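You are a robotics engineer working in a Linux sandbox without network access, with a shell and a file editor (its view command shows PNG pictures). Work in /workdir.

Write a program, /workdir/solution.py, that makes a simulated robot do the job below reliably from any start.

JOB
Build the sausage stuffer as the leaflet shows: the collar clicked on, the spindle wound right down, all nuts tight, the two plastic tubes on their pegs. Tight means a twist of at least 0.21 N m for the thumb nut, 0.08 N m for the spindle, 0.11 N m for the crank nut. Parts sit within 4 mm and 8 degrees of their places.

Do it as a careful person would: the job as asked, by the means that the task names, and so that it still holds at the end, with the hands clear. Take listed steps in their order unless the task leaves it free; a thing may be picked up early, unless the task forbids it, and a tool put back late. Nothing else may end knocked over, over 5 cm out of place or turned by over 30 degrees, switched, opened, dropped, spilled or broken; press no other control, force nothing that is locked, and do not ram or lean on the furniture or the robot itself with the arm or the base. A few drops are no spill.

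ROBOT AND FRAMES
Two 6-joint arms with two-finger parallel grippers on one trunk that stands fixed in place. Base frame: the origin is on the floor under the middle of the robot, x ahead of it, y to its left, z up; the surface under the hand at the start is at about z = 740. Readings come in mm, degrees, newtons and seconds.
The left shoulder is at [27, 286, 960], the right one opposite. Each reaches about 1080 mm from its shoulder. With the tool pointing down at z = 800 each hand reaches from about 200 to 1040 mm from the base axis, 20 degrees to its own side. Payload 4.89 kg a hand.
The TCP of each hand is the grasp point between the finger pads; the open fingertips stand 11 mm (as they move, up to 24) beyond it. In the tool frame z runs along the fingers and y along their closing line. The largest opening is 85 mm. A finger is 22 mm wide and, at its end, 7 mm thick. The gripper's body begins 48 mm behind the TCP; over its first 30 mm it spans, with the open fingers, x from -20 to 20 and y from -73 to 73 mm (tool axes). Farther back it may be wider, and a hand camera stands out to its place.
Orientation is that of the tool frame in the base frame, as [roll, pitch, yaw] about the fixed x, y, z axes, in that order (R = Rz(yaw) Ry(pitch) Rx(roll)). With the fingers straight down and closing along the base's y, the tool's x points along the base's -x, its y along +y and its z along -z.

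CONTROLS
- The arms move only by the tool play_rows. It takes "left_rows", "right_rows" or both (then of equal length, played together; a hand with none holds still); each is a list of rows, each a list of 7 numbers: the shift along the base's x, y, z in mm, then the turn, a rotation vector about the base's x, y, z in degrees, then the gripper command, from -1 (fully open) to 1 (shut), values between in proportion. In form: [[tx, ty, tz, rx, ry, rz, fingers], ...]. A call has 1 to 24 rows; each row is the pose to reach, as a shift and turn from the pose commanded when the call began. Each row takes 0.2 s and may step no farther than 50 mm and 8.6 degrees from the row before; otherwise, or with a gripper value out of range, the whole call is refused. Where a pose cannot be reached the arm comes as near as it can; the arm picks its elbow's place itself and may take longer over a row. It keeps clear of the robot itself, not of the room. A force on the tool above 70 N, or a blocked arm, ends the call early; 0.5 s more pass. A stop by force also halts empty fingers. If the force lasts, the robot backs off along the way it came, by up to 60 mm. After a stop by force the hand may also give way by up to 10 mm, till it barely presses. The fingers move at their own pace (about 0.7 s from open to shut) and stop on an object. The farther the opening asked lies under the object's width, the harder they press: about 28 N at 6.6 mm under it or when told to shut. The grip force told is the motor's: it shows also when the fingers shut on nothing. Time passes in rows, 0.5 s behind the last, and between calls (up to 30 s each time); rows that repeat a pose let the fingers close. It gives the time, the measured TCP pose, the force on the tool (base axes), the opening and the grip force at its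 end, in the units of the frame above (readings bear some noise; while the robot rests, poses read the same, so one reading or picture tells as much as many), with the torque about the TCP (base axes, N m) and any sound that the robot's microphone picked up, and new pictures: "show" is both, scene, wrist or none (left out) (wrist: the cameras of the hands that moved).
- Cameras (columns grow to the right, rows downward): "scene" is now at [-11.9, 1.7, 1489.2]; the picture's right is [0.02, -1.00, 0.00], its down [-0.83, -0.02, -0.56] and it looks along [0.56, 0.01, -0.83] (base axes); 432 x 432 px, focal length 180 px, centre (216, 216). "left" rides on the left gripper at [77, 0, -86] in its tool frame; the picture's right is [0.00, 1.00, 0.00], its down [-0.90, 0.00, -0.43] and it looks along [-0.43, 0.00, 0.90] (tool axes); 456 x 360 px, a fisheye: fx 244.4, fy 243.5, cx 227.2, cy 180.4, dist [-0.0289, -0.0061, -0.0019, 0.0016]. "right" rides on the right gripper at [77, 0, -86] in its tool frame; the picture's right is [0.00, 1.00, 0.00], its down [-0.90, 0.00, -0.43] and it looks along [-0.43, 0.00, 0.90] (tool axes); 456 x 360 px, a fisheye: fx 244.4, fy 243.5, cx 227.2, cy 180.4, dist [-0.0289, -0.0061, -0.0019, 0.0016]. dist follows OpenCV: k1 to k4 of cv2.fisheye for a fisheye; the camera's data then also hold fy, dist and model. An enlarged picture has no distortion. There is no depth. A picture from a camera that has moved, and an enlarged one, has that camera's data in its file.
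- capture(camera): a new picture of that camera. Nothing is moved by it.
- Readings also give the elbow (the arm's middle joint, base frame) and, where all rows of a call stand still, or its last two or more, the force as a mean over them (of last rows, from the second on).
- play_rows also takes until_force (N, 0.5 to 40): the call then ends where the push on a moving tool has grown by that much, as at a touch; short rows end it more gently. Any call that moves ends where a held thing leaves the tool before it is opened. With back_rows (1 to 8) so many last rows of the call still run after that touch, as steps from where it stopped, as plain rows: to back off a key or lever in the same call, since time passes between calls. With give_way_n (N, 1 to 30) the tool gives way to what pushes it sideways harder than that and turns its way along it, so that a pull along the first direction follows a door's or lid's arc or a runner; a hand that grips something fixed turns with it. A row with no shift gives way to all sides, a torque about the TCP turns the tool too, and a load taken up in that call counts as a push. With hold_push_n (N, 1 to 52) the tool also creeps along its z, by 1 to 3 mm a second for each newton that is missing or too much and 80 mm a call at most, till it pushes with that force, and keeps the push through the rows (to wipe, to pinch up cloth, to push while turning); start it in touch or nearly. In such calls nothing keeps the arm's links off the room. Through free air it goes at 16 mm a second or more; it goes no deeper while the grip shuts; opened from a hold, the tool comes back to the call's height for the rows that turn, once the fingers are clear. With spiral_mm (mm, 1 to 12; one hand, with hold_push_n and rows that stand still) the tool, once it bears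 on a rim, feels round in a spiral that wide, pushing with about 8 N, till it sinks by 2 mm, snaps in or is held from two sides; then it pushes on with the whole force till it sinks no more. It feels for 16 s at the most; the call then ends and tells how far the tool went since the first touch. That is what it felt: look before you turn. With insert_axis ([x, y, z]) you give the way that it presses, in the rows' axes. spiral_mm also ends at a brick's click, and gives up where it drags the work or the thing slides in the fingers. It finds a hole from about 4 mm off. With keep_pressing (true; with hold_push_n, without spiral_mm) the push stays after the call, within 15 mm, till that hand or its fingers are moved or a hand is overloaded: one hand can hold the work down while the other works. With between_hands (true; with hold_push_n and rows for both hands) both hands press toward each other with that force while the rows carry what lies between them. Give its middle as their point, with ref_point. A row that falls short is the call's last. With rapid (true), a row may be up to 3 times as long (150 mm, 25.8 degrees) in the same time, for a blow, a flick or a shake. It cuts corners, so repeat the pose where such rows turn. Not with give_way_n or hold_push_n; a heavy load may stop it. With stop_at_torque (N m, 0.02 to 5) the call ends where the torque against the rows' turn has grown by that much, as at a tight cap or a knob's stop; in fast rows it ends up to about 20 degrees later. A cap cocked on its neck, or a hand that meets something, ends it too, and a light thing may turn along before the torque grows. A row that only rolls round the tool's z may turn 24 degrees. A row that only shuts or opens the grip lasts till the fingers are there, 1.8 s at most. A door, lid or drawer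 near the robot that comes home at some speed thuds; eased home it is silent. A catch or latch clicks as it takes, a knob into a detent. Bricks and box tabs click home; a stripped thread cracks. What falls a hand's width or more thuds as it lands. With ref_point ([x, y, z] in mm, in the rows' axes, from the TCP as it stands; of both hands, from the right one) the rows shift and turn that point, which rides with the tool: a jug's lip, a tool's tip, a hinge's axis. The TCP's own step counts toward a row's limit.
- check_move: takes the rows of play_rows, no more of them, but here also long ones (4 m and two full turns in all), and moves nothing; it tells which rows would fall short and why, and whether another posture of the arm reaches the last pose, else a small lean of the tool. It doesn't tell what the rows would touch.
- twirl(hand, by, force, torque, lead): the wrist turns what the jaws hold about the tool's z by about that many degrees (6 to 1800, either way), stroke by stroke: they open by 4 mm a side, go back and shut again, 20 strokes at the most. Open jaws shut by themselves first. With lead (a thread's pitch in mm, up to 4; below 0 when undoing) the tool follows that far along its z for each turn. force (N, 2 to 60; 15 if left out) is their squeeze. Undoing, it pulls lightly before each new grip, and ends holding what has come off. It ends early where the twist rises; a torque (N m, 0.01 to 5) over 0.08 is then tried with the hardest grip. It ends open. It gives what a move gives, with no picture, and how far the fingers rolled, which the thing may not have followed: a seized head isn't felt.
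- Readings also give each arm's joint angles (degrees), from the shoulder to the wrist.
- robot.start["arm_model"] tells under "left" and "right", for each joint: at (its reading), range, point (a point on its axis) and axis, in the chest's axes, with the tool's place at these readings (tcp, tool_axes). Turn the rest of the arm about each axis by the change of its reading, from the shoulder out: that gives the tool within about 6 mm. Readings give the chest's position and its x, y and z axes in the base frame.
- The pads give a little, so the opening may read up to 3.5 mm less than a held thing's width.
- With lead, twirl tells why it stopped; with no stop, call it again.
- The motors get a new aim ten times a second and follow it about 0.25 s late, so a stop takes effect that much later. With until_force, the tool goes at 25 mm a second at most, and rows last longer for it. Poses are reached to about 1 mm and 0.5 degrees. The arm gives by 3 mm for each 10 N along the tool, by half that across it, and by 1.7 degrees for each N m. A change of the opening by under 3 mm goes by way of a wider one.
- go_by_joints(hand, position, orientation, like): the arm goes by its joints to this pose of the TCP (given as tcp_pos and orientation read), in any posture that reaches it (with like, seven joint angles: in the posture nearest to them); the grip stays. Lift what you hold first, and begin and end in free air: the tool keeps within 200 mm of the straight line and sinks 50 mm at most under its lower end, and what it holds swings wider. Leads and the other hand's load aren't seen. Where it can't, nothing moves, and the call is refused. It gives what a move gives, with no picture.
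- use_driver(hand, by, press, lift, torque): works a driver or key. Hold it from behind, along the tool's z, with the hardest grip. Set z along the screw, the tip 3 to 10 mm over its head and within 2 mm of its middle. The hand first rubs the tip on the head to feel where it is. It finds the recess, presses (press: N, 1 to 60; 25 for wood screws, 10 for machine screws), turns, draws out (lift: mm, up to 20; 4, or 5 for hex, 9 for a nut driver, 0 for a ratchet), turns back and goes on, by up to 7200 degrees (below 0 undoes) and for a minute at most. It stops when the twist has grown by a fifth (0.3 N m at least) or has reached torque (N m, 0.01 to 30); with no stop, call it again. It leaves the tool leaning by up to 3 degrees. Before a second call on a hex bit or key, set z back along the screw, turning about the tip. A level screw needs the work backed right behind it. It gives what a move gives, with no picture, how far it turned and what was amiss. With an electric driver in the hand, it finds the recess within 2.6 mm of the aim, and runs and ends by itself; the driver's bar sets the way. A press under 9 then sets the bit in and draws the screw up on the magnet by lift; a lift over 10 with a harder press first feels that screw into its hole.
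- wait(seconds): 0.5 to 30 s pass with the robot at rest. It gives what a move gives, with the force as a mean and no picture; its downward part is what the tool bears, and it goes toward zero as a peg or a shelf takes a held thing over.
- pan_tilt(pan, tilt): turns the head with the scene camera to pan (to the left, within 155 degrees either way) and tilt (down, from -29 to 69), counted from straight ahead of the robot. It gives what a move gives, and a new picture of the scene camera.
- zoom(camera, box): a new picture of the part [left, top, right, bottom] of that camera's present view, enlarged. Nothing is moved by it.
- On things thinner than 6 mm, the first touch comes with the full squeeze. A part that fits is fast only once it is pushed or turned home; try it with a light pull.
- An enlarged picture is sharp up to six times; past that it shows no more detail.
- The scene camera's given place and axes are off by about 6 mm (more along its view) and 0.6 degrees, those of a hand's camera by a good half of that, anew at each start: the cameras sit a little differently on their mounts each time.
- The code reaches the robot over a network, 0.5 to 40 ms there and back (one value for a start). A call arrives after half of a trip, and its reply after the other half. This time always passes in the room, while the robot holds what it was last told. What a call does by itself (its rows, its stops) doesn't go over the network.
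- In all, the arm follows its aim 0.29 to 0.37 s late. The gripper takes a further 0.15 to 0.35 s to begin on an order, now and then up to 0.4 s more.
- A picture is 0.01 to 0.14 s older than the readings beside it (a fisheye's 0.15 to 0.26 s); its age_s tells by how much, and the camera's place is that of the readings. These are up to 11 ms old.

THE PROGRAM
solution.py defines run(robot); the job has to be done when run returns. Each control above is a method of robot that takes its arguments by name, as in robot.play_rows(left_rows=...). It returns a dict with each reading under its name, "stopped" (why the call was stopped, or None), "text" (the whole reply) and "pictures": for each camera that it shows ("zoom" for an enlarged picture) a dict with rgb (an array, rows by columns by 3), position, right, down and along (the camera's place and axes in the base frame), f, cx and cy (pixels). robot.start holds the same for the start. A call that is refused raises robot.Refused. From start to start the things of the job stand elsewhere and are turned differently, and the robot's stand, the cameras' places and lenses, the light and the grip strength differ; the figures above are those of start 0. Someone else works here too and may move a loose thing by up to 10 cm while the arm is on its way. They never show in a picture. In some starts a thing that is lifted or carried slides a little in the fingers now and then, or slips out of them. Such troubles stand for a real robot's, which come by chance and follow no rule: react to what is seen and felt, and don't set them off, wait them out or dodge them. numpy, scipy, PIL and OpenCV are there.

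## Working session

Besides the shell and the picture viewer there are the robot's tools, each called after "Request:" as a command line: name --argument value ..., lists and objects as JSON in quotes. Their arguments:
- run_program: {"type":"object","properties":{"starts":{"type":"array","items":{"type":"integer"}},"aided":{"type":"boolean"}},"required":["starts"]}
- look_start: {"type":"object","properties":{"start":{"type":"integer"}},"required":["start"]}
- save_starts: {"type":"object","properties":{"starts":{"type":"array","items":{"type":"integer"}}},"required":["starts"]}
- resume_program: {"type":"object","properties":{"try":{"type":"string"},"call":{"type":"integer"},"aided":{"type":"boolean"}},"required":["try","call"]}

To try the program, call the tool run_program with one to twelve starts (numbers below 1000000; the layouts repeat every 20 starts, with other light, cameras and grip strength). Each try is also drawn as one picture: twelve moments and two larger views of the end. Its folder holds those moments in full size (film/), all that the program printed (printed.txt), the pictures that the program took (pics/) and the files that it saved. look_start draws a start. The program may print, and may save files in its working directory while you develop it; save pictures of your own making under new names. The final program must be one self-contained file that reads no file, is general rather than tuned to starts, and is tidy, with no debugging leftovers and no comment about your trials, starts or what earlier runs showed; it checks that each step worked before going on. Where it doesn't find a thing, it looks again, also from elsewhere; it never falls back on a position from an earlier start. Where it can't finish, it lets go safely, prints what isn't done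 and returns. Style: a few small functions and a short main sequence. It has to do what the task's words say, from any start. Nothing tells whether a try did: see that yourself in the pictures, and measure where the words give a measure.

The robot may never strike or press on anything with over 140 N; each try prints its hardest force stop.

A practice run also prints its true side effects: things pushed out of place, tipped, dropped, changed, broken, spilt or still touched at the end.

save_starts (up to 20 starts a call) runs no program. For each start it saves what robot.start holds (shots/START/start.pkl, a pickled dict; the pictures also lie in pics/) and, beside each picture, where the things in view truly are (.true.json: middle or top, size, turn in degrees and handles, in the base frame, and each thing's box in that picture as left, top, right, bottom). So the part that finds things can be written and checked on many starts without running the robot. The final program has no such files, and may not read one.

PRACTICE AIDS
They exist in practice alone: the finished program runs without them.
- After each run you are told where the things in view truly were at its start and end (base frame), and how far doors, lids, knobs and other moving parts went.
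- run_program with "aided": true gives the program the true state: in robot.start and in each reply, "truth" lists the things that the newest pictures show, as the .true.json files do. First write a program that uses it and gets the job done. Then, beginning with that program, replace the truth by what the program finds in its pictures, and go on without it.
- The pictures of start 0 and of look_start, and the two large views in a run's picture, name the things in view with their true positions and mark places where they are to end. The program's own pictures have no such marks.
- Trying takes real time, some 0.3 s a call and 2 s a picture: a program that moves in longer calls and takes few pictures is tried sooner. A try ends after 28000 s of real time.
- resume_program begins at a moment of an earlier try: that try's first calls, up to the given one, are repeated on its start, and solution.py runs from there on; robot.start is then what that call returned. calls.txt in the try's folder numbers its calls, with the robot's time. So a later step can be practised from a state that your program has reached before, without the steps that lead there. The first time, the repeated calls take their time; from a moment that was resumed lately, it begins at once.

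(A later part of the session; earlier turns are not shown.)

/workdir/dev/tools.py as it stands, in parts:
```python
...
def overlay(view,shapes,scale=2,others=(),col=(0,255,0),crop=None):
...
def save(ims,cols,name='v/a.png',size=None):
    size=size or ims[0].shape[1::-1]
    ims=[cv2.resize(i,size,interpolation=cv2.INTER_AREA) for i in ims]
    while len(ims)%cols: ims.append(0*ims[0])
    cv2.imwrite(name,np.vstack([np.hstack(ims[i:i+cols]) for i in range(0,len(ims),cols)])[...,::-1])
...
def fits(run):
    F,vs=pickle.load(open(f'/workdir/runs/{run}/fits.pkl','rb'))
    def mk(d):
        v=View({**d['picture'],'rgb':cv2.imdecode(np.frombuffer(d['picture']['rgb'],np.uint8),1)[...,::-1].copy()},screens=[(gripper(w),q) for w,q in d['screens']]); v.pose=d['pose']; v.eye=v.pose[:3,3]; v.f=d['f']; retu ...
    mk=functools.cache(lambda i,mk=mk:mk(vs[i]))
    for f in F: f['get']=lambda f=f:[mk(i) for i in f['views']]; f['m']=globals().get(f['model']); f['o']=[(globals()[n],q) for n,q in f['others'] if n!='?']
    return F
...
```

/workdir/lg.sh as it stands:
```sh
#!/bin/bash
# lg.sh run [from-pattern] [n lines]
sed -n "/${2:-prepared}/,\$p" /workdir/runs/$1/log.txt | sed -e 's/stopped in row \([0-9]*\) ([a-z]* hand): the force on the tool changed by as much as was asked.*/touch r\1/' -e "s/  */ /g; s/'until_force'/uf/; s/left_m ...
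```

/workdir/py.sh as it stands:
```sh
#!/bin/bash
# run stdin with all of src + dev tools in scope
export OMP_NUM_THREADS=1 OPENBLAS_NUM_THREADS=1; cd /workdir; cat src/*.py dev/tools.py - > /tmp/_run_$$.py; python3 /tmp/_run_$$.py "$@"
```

```bash
cd /workdir && ./lg.sh 025_start213 "===== 14" 900 190 | sed '/===== 15 /,$d' | grep -E "fit#|place|fed|TROUBLE|grip cost|done|SEARCH|COLOUR|spiral|uf:|twirl" | awk '/check_load/{n++; if(n>1) next} !/check_load/{n=0} {print}' | head -64; grep -E "check_load SPINDLE" runs/025_start2{00,07,11,12,14,18}/log.txt | awk -F: '!s[$1]++' | cut -c1-150;  ./py.sh <<'EOF'
F=fits('025_start200'); k=[k for k,f in enumerate(F) if f['model']=='SPINDLE' and f['caller']=='check_load'][0]
ims=[]
for run,k in (('025_start200',k),('025_start213',297)):
    f=fits(run)[k]; v=f['get']()[0]; ims+= [cv2.resize(v.rgb,None,fx=2,fy=2),overlay(v,[(f['m'],f['pose'])],others=f['o'],scale=2)]
save(ims,4,size=(480,480))
EOF
```

```text
 779 1612.9 fit#292 measure SPINDLE sup 0.44 moved [ 0.7 2.7 1.2 2.2 -0.2 8.4] at [ 424.3 -386.9 747.8] tilt 0.3
 779 1612.9 fit#293 measure SPINDLE sup 0.46 moved [-1. -1.3 1. -1.3 0.8 7.7] at [ 424.3 -386.8 747.8] tilt 0.2
 781 1617.8 grip cost 0.0 lean 0 open 43 back 35 room 12 right
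 782 1617.8 fit#294 take SPINDLE sup 0.54 moved [-0.1 0. -0. -0. -0. -0. ] at [ 424.2 -386.8 747.8] tilt 0.3
 782 1617.8 fit#295 take SPINDLE sup 0.37 moved [-0.2 -0.2 -0.4 -0.3 0.1 -0. ] at [ 424.1 -387. 747.5] tilt 0.6
 783 1620.6 10r [ 0.4 -0.2 -36.3 -0.3 0.1 0.1] r {uf: 4.0} -> [ 424.5 -387.1 833.1] F [ 0.2 0. -0.1] w 42.6 0.1 
 788 1628.5 fit#296 check_host BRIDGE sup 0.67 moved [-0.6 -0.1 -0. -0. -0. 0.1] at [499.4 -33.6 880. ] tilt 0.5
 789 1628.5 fit#297 check_load SPINDLE sup 0.32 moved [ 0.8 0.4 0.8 -0.2 -0.3 -0.4] at [498.4 -32.9 914.9] tilt 0.5
 795 1635.8 place [500. -33.5 852.2] final lean 0 misfit 1.3 0.5
 796 1636.9 4r [ 0. 0. -5.3 0. 0. 0. ] r {uf: 4.0} -> [502.7 -33. 990.5] F [ 0.8 -0.2 0.3] w 29.0 23.6 STOP touch r3
 797 1654.1 2r [0. 0. 0. 0. 0. 0.] r {push: 9, , 'spiral_mm': 4} -> [502.4 -33. 990.9] F [-1.8 -2.6 6.6] w 29.0 23.6  the right tool went since the first touch: [-0.3, 0.0, 0.4]
 798 1655.3 4r [ 0. 0. -5.6 0. 0. 0. ] r {uf: 4.0} -> [502.1 -33.1 991. ] F [ 0.3 -1.1 0.3] w 29.0 23.3 STOP touch r3
 799 1672.5 2r [0. 0. 0. 0. 0. 0.] r {push: 9, , 'spiral_mm': 4} -> [502.2 -33.1 991.1] F [-1.3 -1.3 4.5] w 29.0 23.4  the right tool went since the first touch: [0.1, -0.5, 0.1]
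 800 1673.7 4r [ 0. 0. -5.8 0. 0. 0. ] r {uf: 4.0} -> [502.1 -33.1 991.1] F [ 0.2 -0.3 1.6] w 29.0 23.7 STOP touch r3
 801 1690.9 2r [0. 0. 0. 0. 0. 0.] r {push: 9, , 'spiral_mm': 4} -> [502.1 -32.6 990. ] F [-0.5 -2.6 4.6] w 29.0 24.2  the right tool went since the first touch: [0.0, 0.7, -1.1]
 802 1691.7 TROUBLE feed it does not go in
 807 1696.6 fit#325 check_host BRIDGE sup 0.68 moved [-0.6 -0.2 -0. 0. -0. 0.1] at [499.3 -33.8 880. ] tilt 0.5
 808 1696.6 fit#326 check_load SPINDLE sup 0.30 moved [ 0.2 -0.8 0.3 0.3 -0.7 0.1] at [499.5 -34.2 915.3] tilt 0.5
 809 1699.6 place [500. -33.5 852.2] final lean 1 misfit 0.2 0.2
 810 1700.6 4r [ 0. 0. -5.8 0. 0. 0. ] r {uf: 4.0} -> [502. -33.9 990.1] F [-2.9 0.3 -2.3] w 29.0 24.0 STOP touch r3
 811 1706.4 2r [0. 0. 0. 0. 0. 0.] r {push: 9, , 'spiral_mm': 4} -> [501.7 -34.1 989.9] F [0. 0. 0.4] w 29.0 23.9 STOP stopped in row 2 (right hand): it sank and bears again, or is held from
 812 1707.7 4r [ 0. 0. -4.6 0. 0. 0. ] r {uf: 4.0} -> [501.7 -34.1 989.9] F [0. 1.1 0.3] w 29.0 23.9 STOP touch r4
 813 1713.7 2r [0. 0. 0. 0. 0. 0.] r {push: 9, , 'spiral_mm': 4} -> [501.3 -33.9 989.9] F [ 0.1 -0.3 -2.1] w 29.0 23.6 STOP stopped in row 2 (right hand): it sank and bears again, or is held
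 814 1715.0 4r [ 0. 0. -4.5 0. 0. 0. ] r {uf: 4.0} -> [501.3 -33.9 989.9] F [-0.4 0.7 0.2] w 29.0 24.0 STOP touch r4
 815 1720.3 2r [0. 0. 0. 0. 0. 0.] r {push: 9, , 'spiral_mm': 4} -> [501.1 -34.1 989.7] F [1.2 1. 0.6] w 29.0 24.1 STOP stopped in row 2 (right hand): it sank and bears again, or is held fro
 816 1721.1 TROUBLE feed it does not go in
 821 1727.4 fit#354 check_load SPINDLE sup 0.28 moved [ 1.7 -0.9 0.4 0.3 0.3 0.1] at [567.9 205.8 770.9] tilt 0.2
 823 1731.3 place [567.7 206.3 748.2] ASIDE 13 lean 0 misfit 0.4 0.2
 824 1733.6 6r [ 0. 0. -8. 0. 0. 0.] r {uf: 4.0} -> [569. 205.7 837.2] F [-0.5 -0.3 0. ] w 29.0 24.1 STOP touch r6
 824 1733.6 fed to 2.5
 835 1751.1 fit#382 measure SPINDLE sup 0.46 moved [-1.8 -1.5 0.7 -0.1 0.2 24.8] at [565.8 204.8 748.9] tilt 0.2
 835 1751.1 fit#383 measure SPINDLE sup 0.46 moved [ 0. 0.2 0.6 0.6 -0.1 24.7] at [565.8 204.8 748.8] tilt 0.2
 837 1758.0 grip cost 0.0 lean 0 open 43 back 35 room 12 left
 838 1758.0 fit#384 take SPINDLE sup 0.68 moved [-0.1 0. 0. -0. -0.1 -0. ] at [565.8 204.8 748.9] tilt 0.2
 838 1758.0 fit#385 take SPINDLE sup 0.48 moved [ -0.1 0.1 0.2 -0.1 -0. -11. ] at [565.8 204.9 749.1] tilt 0.2
 839 1761.0 11r [ 0. 0.8 -33.7 -0. -0. -10.7] l {uf: 4.0} -> [565.2 204.4 836. ] F [ 1.4 0.2 -0.4] w 42.7 0.1 
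 844 1769.6 fit#386 check_host BRIDGE sup 0.48 moved [ 0.7 0.3 0. -0. -0. 0. ] at [500.7 -33.3 880. ] tilt 0.5
 845 1769.6 fit#387 check_load SPINDLE sup 0.42 moved [-0.1 0.2 -0.9 0.3 -0.2 1.7] at [499.6 -36.3 917.6] tilt 0.7
 848 1774.7 place [500. -33.5 852.2] final lean 1 misfit 0.4 0.6
 849 1776.0 4r [ 0. 0. -5.2 0. 0. 0. ] l {uf: 4.0} -> [499.3 -33.9 989.1] F [ 0.5 0.2 -0.1] w 29.2 24.4 STOP touch r4
 850 1793.2 2r [0. 0. 0. 0. 0. 0.] l {push: 9, , 'spiral_mm': 4} -> [499.1 -33.8 989.2] F [-1. 1.7 5.7] w 29.2 24.0  the left tool went since the first touch: [-0.2, 0.0, 0.2]
 851 1794.3 3r [ 0. 0. -4.2 0. 0. 0. ] l {uf: 4.0} -> [499. -33.9 989.3] F [-0.2 -0.6 0.5] w 29.2 24.1 STOP touch r3
 852 1811.5 2r [0. 0. 0. 0. 0. 0.] l {push: 9, , 'spiral_mm': 4} -> [499. -33.8 990.1] F [1.8 0.4 5.8] w 28.6 23.9  the left tool went since the first touch: [-0.5, 0.1, 0.8]
 853 1812.7 4r [ 0. 0. -5.1 0. 0. 0. ] l {uf: 4.0} -> [499.2 -34. 990.1] F [-0.6 -0.3 0.1] w 28.6 23.3 STOP touch r3
 854 1829.9 2r [0. 0. 0. 0. 0. 0.] l {push: 9, , 'spiral_mm': 4} -> [497.8 -34.6 990.6] F [5.6 0.4 6.1] w 28.6 23.6  the left tool went since the first touch: [-1.2, -0.4, 0.2]
 855 1830.7 TROUBLE feed it does not go in
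 860 1835.5 fit#415 check_host BRIDGE sup 0.46 moved [ 0.2 0.4 0. -0. 0. 0.2] at [500.1 -33.1 880. ] tilt 0.5
 861 1835.5 fit#416 check_load SPINDLE sup 0.36 moved [ 0.5 1.1 -0.2 -1. -0.8 1.5] at [501. -33.2 917.5] tilt 1.2
 867 1842.9 place [500. -33.5 852.2] final lean 1 misfit 1.5 0.7
 868 1844.0 5r [ 0. 0. -6. 0. 0. 0.] l {uf: 4.0} -> [500.1 -34.1 990.6] F [-0.6 1.5 0.2] w 28.6 23.3 STOP touch r3
 869 1849.3 2r [0. 0. 0. 0. 0. 0.] l {push: 9, , 'spiral_mm': 4} -> [499.9 -33.8 990.5] F [ 1.5 -1. -1.3] w 28.6 23.7 STOP stopped in row 2 (left hand): it sank and bears again, or is held f
 870 1850.6 4r [ 0. 0. -5.7 0. 0. 0. ] l {uf: 4.0} -> [500. -33.8 990.5] F [ 0.8 -0.2 0.5] w 28.6 23.8 STOP touch r4
 871 1856.0 2r [0. 0. 0. 0. 0. 0.] l {push: 9, , 'spiral_mm': 4} -> [499.8 -33.7 990.3] F [-0.2 -0.5 -2.7] w 28.6 23.5 STOP stopped in row 2 (left hand): it sank and bears again, or is held 
 872 1857.2 4r [ 0. 0. -5.5 0. 0. 0. ] l {uf: 4.0} -> [499.9 -33.7 990.3] F [-0.3 -0.5 -0.3] w 28.6 23.9 STOP touch r3
 873 1862.5 2r [0. 0. 0. 0. 0. 0.] l {push: 9, , 'spiral_mm': 4} -> [499.9 -34. 990.3] F [0.7 0.5 0.3] w 28.6 23.6 STOP stopped in row 2 (left hand): it sank and bears again, or is held from
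 874 1863.3 TROUBLE feed it does not go in
 879 1870.8 fit#444 check_load SPINDLE sup 0.37 moved [-0.6 -1.2 -0.3 0.9 -0.8 0.7] at [566.8 204.1 772.6] tilt 1.4
 881 1874.5 place [567.7 206.3 748.2] ASIDE 13 lean 2 misfit 0.5 0.2
 882 1876.2 6r [ 0. 0. -8.9 0. 0. 0. ] l {uf: 4.0} -> [569. 206.4 837.7] F [-1.2 0.4 0. ] w 28.6 23.5 STOP touch r6
 882 1876.2 fed to 3.8
 890 1887.1 fit#472 measure SPINDLE sup 0.50 moved [ 0.1 -0.4 0.5 -0.2 0.1 -2.8] at [567.8 205.9 748.7] tilt 0.2
 890 1887.1 fit#473 measure SPINDLE sup 0.50 moved [-0.2 0.7 0.2 0.8 -0.2 -1.3] at [567.8 205.9 748.7] tilt 0.2
 892 1891.5 grip cost 0.0 lean 0 open 43 back 35 room 12 left
 893 1891.5 fit#474 take SPINDLE sup 0.56 moved [-0.2 0. 0. -0. 0.1 0. ] at [567.6 205.9 748.7] tilt 0.2
runs/025_start200/log.txt: 603 1243.5 fit#178 check_load SPINDLE sup 0.35 moved [-1.2  0.   0.8  0.2 -0.5 -0.2] at [439.7 -39.9 917.5] tilt 0.6
runs/025_start207/log.txt: 910 1922.2 fit#268 check_load SPINDLE sup 0.42 moved [-1.2  0.5  0.2 -0.4  0.1 -1.3] at [579.   18.8 916.4] tilt 0.9
runs/025_start211/log.txt: 595 1376.7 fit#178 check_load SPINDLE sup 0.42 moved [-0.8  1.  -0.2 -0.7 -0.3 -1.4] at [ 642.2 -181.4  920.2] tilt 0.9
runs/025_start212/log.txt: 540 1227.0 fit#170 check_load SPINDLE sup 0.39 moved [-1.   0.7 -1.2 -0.3 -0.9 -2.5] at [484.4 -75.6 918.3] tilt 1.2
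runs/025_start214/log.txt: 534 1182.9 fit#166 check_load SPINDLE sup 0.44 moved [-0.2 -0.1 -0.7 -0.6 -0.4  1.4] at [ 567.  -162.5  918.9] tilt 0.7
runs/025_start218/log.txt: 628 1337.5 fit#214 check_load SPINDLE sup 0.35 moved [-1.1 -0.4 -0.   0.   0.  -0.3] at [ 672.5 -137.9  917.9] tilt 0.1
```

View /workdir/v/a.png

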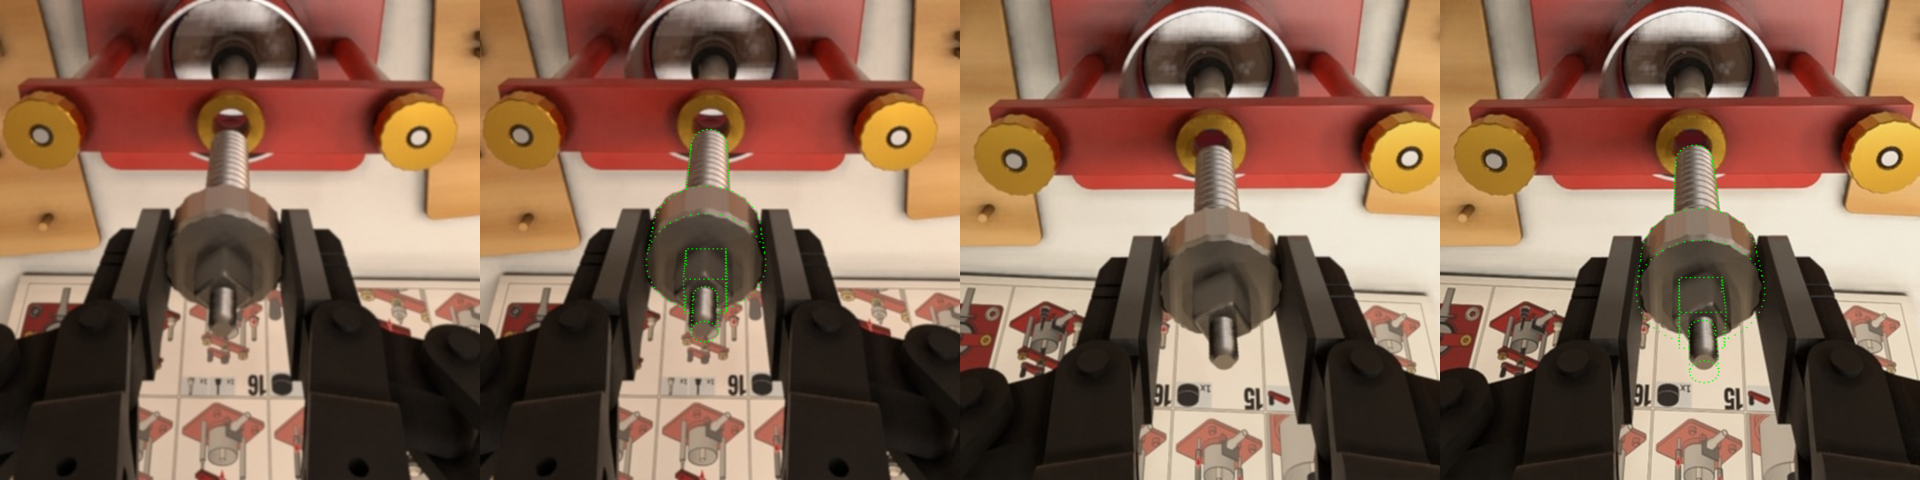

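```bash
cd /workdir && wc -l src/*.py && cat src/a_geometry.py src/b_parts.py
```

```text
  231 src/a_geometry.py
   62 src/b_parts.py
  149 src/c_vision.py
  176 src/d_finding.py
  262 src/e_robot.py
  141 src/f_things.py
  194 src/g_bench.py
  176 src/h_choosing.py
  318 src/i_work.py
 1709 total
"""Builds the sausage stuffer of the leaflet.

Every part is known as a small solid model. The head camera finds the parts, the hand cameras
fit the models' edges to measure them on the table, in the fingers and in place, and each
grip and each insertion is chosen for its clearance and checked by touch and by sight.
"""
import bisect
import contextlib
import dataclasses
import functools
import heapq
import itertools
import math

import cv2
import numpy as np
from scipy.spatial import KDTree
from scipy.spatial.transform import Rotation

inv, norm = np.linalg.inv, np.linalg.norm


# ---------------------------------------------------------------- poses

def shift(x=0.0, y=0.0, z=0.0):
    pose = np.eye(4)
    pose[:3, 3] = x, y, z
    return pose


def pose_of(position, axes):
    pose = shift(*position)
    pose[:3, :3] = axes
    return pose


def turn(order, *degrees):
    angles = degrees if len(order) > 1 else degrees[0]
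    return pose_of((0, 0, 0), Rotation.from_euler(order, angles, degrees=True).as_matrix())


def apply(pose, points):
    return np.asarray(points) @ pose[:3, :3].T + pose[:3, 3]


def unit(vectors):
    return vectors / (norm(vectors, axis=-1, keepdims=True) + 1e-12)


def nudged(pose, step):
    """The pose shifted by step[:3] and turned about its origin by the rotation vector step[3:]."""
    return pose_of(pose[:3, 3] + step[:3], cv2.Rodrigues(np.radians(step[3:]))[0] @ pose[:3, :3])


def step_to(start, end):
    rotation = Rotation.from_matrix(end[:3, :3] @ start[:3, :3].T)
    return np.r_[end[:3, 3] - start[:3, 3], rotation.as_rotvec(degrees=True)]


def angle(a, b):
    return np.degrees(np.arccos(np.clip(unit(np.asarray(a, float)) @ unit(np.asarray(b, float)), -1, 1)))


def heading(vector):
    return np.degrees(np.arctan2(vector[1], vector[0]))


def best_first(options, *costs):
    """The options with their summed costs, cheapest first; a cost is asked only while the option may be the best."""
    heap = [(0.0, 0.0, 0, k) for k in range(len(options))]
    while heap:
        _, total, asked, k = heapq.heappop(heap)
        if asked == len(costs):
            yield options[k], total
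        elif (cost := costs[asked](*options[k])) < np.inf:
            heapq.heappush(heap, (total + cost - 0.3 * asked, total + cost, asked + 1, k))


UP = np.array([0.0, 0.0, 1.0])
DOWN = turn("y", 180)


# ---------------------------------------------------------------- solids

def circle(radius, x=0.0, y=0.0, first=0, last=360):
    angles = np.radians(np.linspace(first, last, int(abs(last - first) / 10) + 1))
    return [(x + radius * np.cos(a), y + radius * np.sin(a)) for a in angles]


def oblong(length, width, x=0.0, y=0.0, rounding=0.0):
    corners = enumerate(((1, 1), (-1, 1), (-1, -1), (1, -1)))
    return [point for k, (i, j) in corners
            for point in circle(rounding, x + i * (length / 2 - rounding), y + j * (width / 2 - rounding),
                                90 * k, 90 * k + 90)]


def trace(loop, spacing):
    """Evenly spaced points round a closed outline, and its direction at each."""
    closed = np.vstack([loop, loop[:1]])
    sides = np.diff(closed, axis=0)
    ends = np.r_[0, np.cumsum(norm(sides, axis=1))]
    count = max(int(ends[-1] / spacing), 8)
    along = (np.arange(count) + 0.5) * ends[-1] / count
    side = np.searchsorted(ends, along) - 1
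    return closed[side] + unit(sides[side]) * (along - ends[side])[:, None], unit(sides[side])


def corners(loop):
    before, after = unit(loop - np.roll(loop, 1, 0)), unit(np.roll(loop, -1, 0) - loop)
    return loop[(before * after).sum(1) < 0.9]


def at_height(flat, z):
    return np.column_stack([flat, np.broadcast_to(z, len(flat))])


class Solid:
    """A turned piece (one loop of r, z) or, with a span of z, a flat one (outline and holes in x, y)."""
    GRAIN = 4

    def __init__(self, colour, *loops, span=None, at=np.eye(4), spacing=2.0):
        loops = [np.array(loop, float) for loop in loops]
        self.loops = [loop[norm(loop - np.roll(loop, 1, 0), axis=1) > 1e-6] for loop in loops]
        self.colour, self.span, self.at, self.spacing = colour, span, at, spacing
        low, high = self.loops[0].min(0), self.loops[0].max(0)
        if span:
            self.box = np.array([[*low, span[0]], [*high, span[1]]])
        else:
            self.box = np.array([[-high[0], -high[0], low[1]], [high[0], high[0], high[1]]])
        self.origin = low - 1
        section = np.zeros(((high - low + 2) * self.GRAIN).astype(int)[::-1], np.uint8)
        cv2.fillPoly(section, [np.rint((loop - self.origin) * self.GRAIN).astype(int) for loop in self.loops], 1)
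        self.section = cv2.erode(section, np.ones((5, 5), np.uint8)) > 0
        self.edges, self.tangents, self.skin = self._flat() if span else self._turned()

    def _flat(self):
        edges, tangents, skin = [], [], []
        levels = np.linspace(*self.span, int((self.span[1] - self.span[0]) / self.spacing) + 2)
        for loop in self.loops:
            points, directions = trace(loop, self.spacing)
            edges += [at_height(points, z) for z in self.span]
            tangents += [at_height(directions, 0)] * 2
            skin += [at_height(points, z) for z in levels]
            for z in levels[1:-1]:
                edges.append(at_height(corners(loop), z))
                tangents.append(np.tile(UP, (len(edges[-1]), 1)))
        stride = int(self.spacing * self.GRAIN)
        face = np.argwhere(self.section[::stride, ::stride])[:, ::-1] * stride / self.GRAIN + self.origin
        return np.vstack(edges), np.vstack(tangents), np.vstack(skin + [at_height(face, z) for z in self.span])

    def _turned(self):
        def ring(r, z):
            angles = np.linspace(0, 2 * np.pi, int(2 * np.pi * r / self.spacing) + 6, endpoint=False)
            return at_height(r * np.column_stack([np.cos(angles), np.sin(angles)]), z)

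        points, directions = trace(self.loops[0], self.spacing)
        wall = (np.abs(directions[:, 1]) > 0.3) & (points[:, 0] > 0)
        self.wall = points[wall], directions[wall]
        edges = np.vstack([ring(r, z) for r, z in corners(self.loops[0]) if r > 0])
        return edges, unit(np.cross(UP, edges)), np.vstack([ring(r, z) for r, z in points if r > 0])

    def contour(self, eye):
        """Points and directions of the creases and, on a turned piece, of the outline seen from the eye."""
        points, tangents = [self.edges], [self.tangents]
        if not self.span:
            eye = apply(inv(self.at), eye)
            (r, z), (dr, dz) = self.wall[0].T, self.wall[1].T
            cosine = (r + (eye[2] - z) * dr / dz) / (np.hypot(*eye[:2]) + 1e-9)
            seen = np.abs(cosine) < 0.95
            for side in (1, -1):
                angles = np.arctan2(eye[1], eye[0]) + side * np.arccos(cosine[seen])
                outward = np.column_stack([np.cos(angles), np.sin(angles)])
                points.append(at_height(outward * r[seen, None], z[seen]))
                tangents.append(at_height(outward * dr[seen, None], dz[seen]))
        return apply(self.at, np.vstack(points)), np.vstack(tangents) @ self.at[:3, :3].T

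    def hides(self, points, eye):
        """Which of the points this piece hides from the eye."""
        starts = apply(inv(self.at), points)
        rays = unit(apply(inv(self.at), eye) - starts) + 1e-9
        crossings = (self.box[:, None] + np.array([0.4, -0.4])[:, None, None] - starts) / rays
        near, far = np.maximum(crossings.min(0).max(1), 0.8), crossings.max(0).min(1)
        hit = far > near
        if hit.any():
            fractions = np.linspace(0, 1, int((far - near)[hit].max() / 1.2) + 2)
            along = near[hit, None] + (far - near)[hit, None] * fractions
            x, y, z = starts[hit].T[:, :, None] + along * rays[hit].T[:, :, None]
            u, v = (x, y) if self.span else (np.maximum(np.hypot(x, y), 0.8), z)
            column = ((u - self.origin[0]) * self.GRAIN + 0.5).astype(int).clip(0, self.section.shape[1] - 1)
            row = ((v - self.origin[1]) * self.GRAIN + 0.5).astype(int).clip(0, self.section.shape[0] - 1)
            hit[hit] = self.section[row, column].any(1)
        return hit


class Model:
    """The shape of a thing, as a list of solids."""

    def __init__(self, *solids):
        self.solids = solids
        self.skin = np.vstack([apply(solid.at, solid.skin) for solid in solids])
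        self.colours = np.concatenate([[solid.colour] * len(solid.skin) for solid in solids])
        self.middle = (self.skin.min(0) + self.skin.max(0)) / 2
        self.radius = norm(self.skin - self.middle, axis=1).max()

    def hides(self, pose, points, eye):
        points, eye = apply(inv(pose), points), apply(inv(pose), eye)
        hidden = np.zeros(len(points), bool)
        in_line = norm(np.cross(unit(eye - points), self.middle - points), axis=1) < self.radius + 2
        for solid in self.solids:
            asked = in_line & ~hidden
            if asked.any():
                hidden[asked] = solid.hides(points[asked], eye)
        return hidden

    def contour(self, pose, eye):
        pieces = [solid.contour(apply(inv(pose), eye)) for solid in self.solids]
        points, tangents = (np.vstack(column) for column in zip(*pieces))
        return apply(pose, points), tangents @ pose[:3, :3].T


def rod(colour, *profile, **options):
    """A turned piece without a bore."""
    return Solid(colour, [(0, profile[0][1]), *profile, (0, profile[-1][1])], **options)


def sleeve(colour, inner, outer, bottom, top, **options):
    return Solid(colour, [(inner, bottom), (outer, bottom), (outer, top), (inner, top)], **options)


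def block(colour, length, width, x, y, bottom, top, **options):
    return Solid(colour, oblong(length, width, x, y), span=(bottom, top), **options)


# ---------------------------------------------------------------- the things of the job

DECK = 16.0
ROD_Y = 74.0
SIDES = (1, -1)
SPOUTWARD = turn("y", -90)


def tube(colour, radius):
    return Model(Solid(colour, [(11.3, 0), (17.8, 0), (17.8, 2.8), (13.8, 2.8), (13.8, 22.8), (radius, 32.8),
                                (radius, 84.7), (radius - 1.5, 84.7), (radius - 1.5, 32.8), (11.3, 22)]))


def guide(side):
    return [(x, side * y) for x, y in ((-63.9, 22.2), (-63.9, 33.7), (-51.4, 33.7), (-51.4, 22.2), (-54.8, 22.2),
                                       (-54.8, 30.6), (-60.5, 30.6), (-60.5, 22.2))]


def board(rails, *holders):
    return Model(Solid("wood", oblong(320, 278.5, rounding=8), span=(0, 8), spacing=4), *holders,
                 *(block("wood", length, 7, x, y + apart * side, 8, 16, spacing=3)
                   for length, x, y, apart in rails for side in SIDES))


BASE = Model(
    Solid("red", oblong(183, 195.1, rounding=14), span=(0.5, DECK), spacing=4),
    Solid("red", circle(51.05, first=-166.4, last=166.4) + circle(46, first=164.9, last=-164.9), span=(DECK, 32.2)),
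    *(Solid("red", guide(side), span=(DECK, 36)) for side in SIDES),
    *(rod("red", (10.5, DECK), (10.5, 31.3), at=shift(-68, 73 * side)) for side in SIDES),
    *(rod("steel", (3.9, DECK), (3.9, 169.8), (3, 171.2), at=shift(0, ROD_Y * side)) for side in SIDES))
BARREL = Model(Solid("steel", [(0, 0), (45, 0), (45, 84.7), (43, 84.7), (43, 2.5), (0, 2.5)], spacing=3),
               sleeve("steel", 8.9, 10.2, 44, 71.2, at=shift(z=17.7) @ SPOUTWARD))
STEEL_TUBE, WHITE_TUBE, BLACK_TUBE = tube("steel", 10), tube("white", 7.4), tube("black", 5.05)
FORK = Model(Solid("black", [(-29.4, 0), (-14.9, 0), (-14.9, 34.2), (14.9, 34.2), (14.9, 0), (29.4, 0), (29.4, 57.6),
                             (-29.4, 57.6)], span=(-1.85, 1.85), at=turn("xyz", 90, 0, 90)))
PISTON = Model(rod("white", (40.9, 0), (40.9, 7.4), (33, 7.4), (33, 15), (7.85, 15), (7.85, 90.5), (6.9, 91.6)))
SEAL = Model(sleeve("blue", 33.7, 41.2, 0, 7.8))
PLATE = Model(Solid("steel", [(9, 0), (38.6, 0), (38.6, 2.7), (13.85, 2.7), (13.85, 17.8), (9, 17.8)]))
COLLAR = Model(sleeve("black", 8.55, 13.3, 0, 13.6, spacing=1.5))
SPACER = Model(sleeve("steel", 4.75, 7.9, 0, 124.7))
BRIDGE = Model(Solid("red", oblong(29.8, 175.8), circle(9), *(circle(4.6, 0, ROD_Y * side) for side in SIDES),
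                     span=(0, 11.7)),
               sleeve("brass", 7.9, 13.4, 1, 18.8))
WASHER = Model(sleeve("steel", 5.1, 10.5, 0, 2.9, spacing=1.2))
THUMB_NUT = Model(Solid("brass", [(4.75, 0), (7.6, 0), (7.6, 4.7), (14.7, 4.7), (14.7, 14.6), (4.75, 14.6)], spacing=1.5))
SPINDLE = Model(rod("steel", (6.8, 0), (6.8, 61), (14.65, 61), (14.65, 75)),
                Solid("steel", oblong(9.6, 9.6), span=(75, 86.6), spacing=1),
                rod("steel", (2.75, 86.6), (2.75, 97.6), spacing=1.2))
CRANK = Model(Solid("red", circle(6.3, -7.5, 7, 86, 180) + circle(6.3, -7.5, -7, 180, 274) + circle(7, 62.5, -2.3, -86, 0)
                    + circle(7, 62.5, 2.3, 0, 86), oblong(11.6, 11.6), span=(0, 11.5), spacing=1.5),
              rod("black", (6.3, 11.5), (8.4, 23.2), (9.2, 41.6), (8.4, 43.7), (7, 45.2), at=shift(60.2)))
CRANK_NUT = Model(rod("black", (13, 0), (12.9, 13.6), (11.3, 15.8), spacing=1.5))
LEFT_BOARD = board([(92, -93.2, 73.8, 29.7), (73, 9.4, 73.8, 25.2)], block("wood", 7, 16, -118, -106, 8, 15),
                   *(block("wood", 9, 4, -49, -106 + 13.5 * side, 8, 12) for side in SIDES),
                   *(block("wood", 6, 12, 21 + 5.5 * side, y, 8, 20) for y in (-64, -108) for side in SIDES))
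RIGHT_BOARD = board([(30, -19.8, 76.7, 27.5), (41, 50.8, 34.2, 44.9), (34, -23.5, -65.1, 25)],
                    *(rod("wood", (9.5, 8), (9.5, 24), at=shift(125.1, y)) for y in (-35.4, -105.2)),
                    *(rod("wood", (3.5, 8), (3.5, 24), at=shift(125.3, 76.7 + 27.5 * side)) for side in SIDES),
                    sleeve("wood", 7.6, 13, 8, 32.8, at=shift(45.5, -105.5)))
LEAFLET = Model(Solid("white", oblong(424, 304, 0, 152), span=(-2, 0), at=turn("xyz", 60, 0, -90), spacing=6))
```

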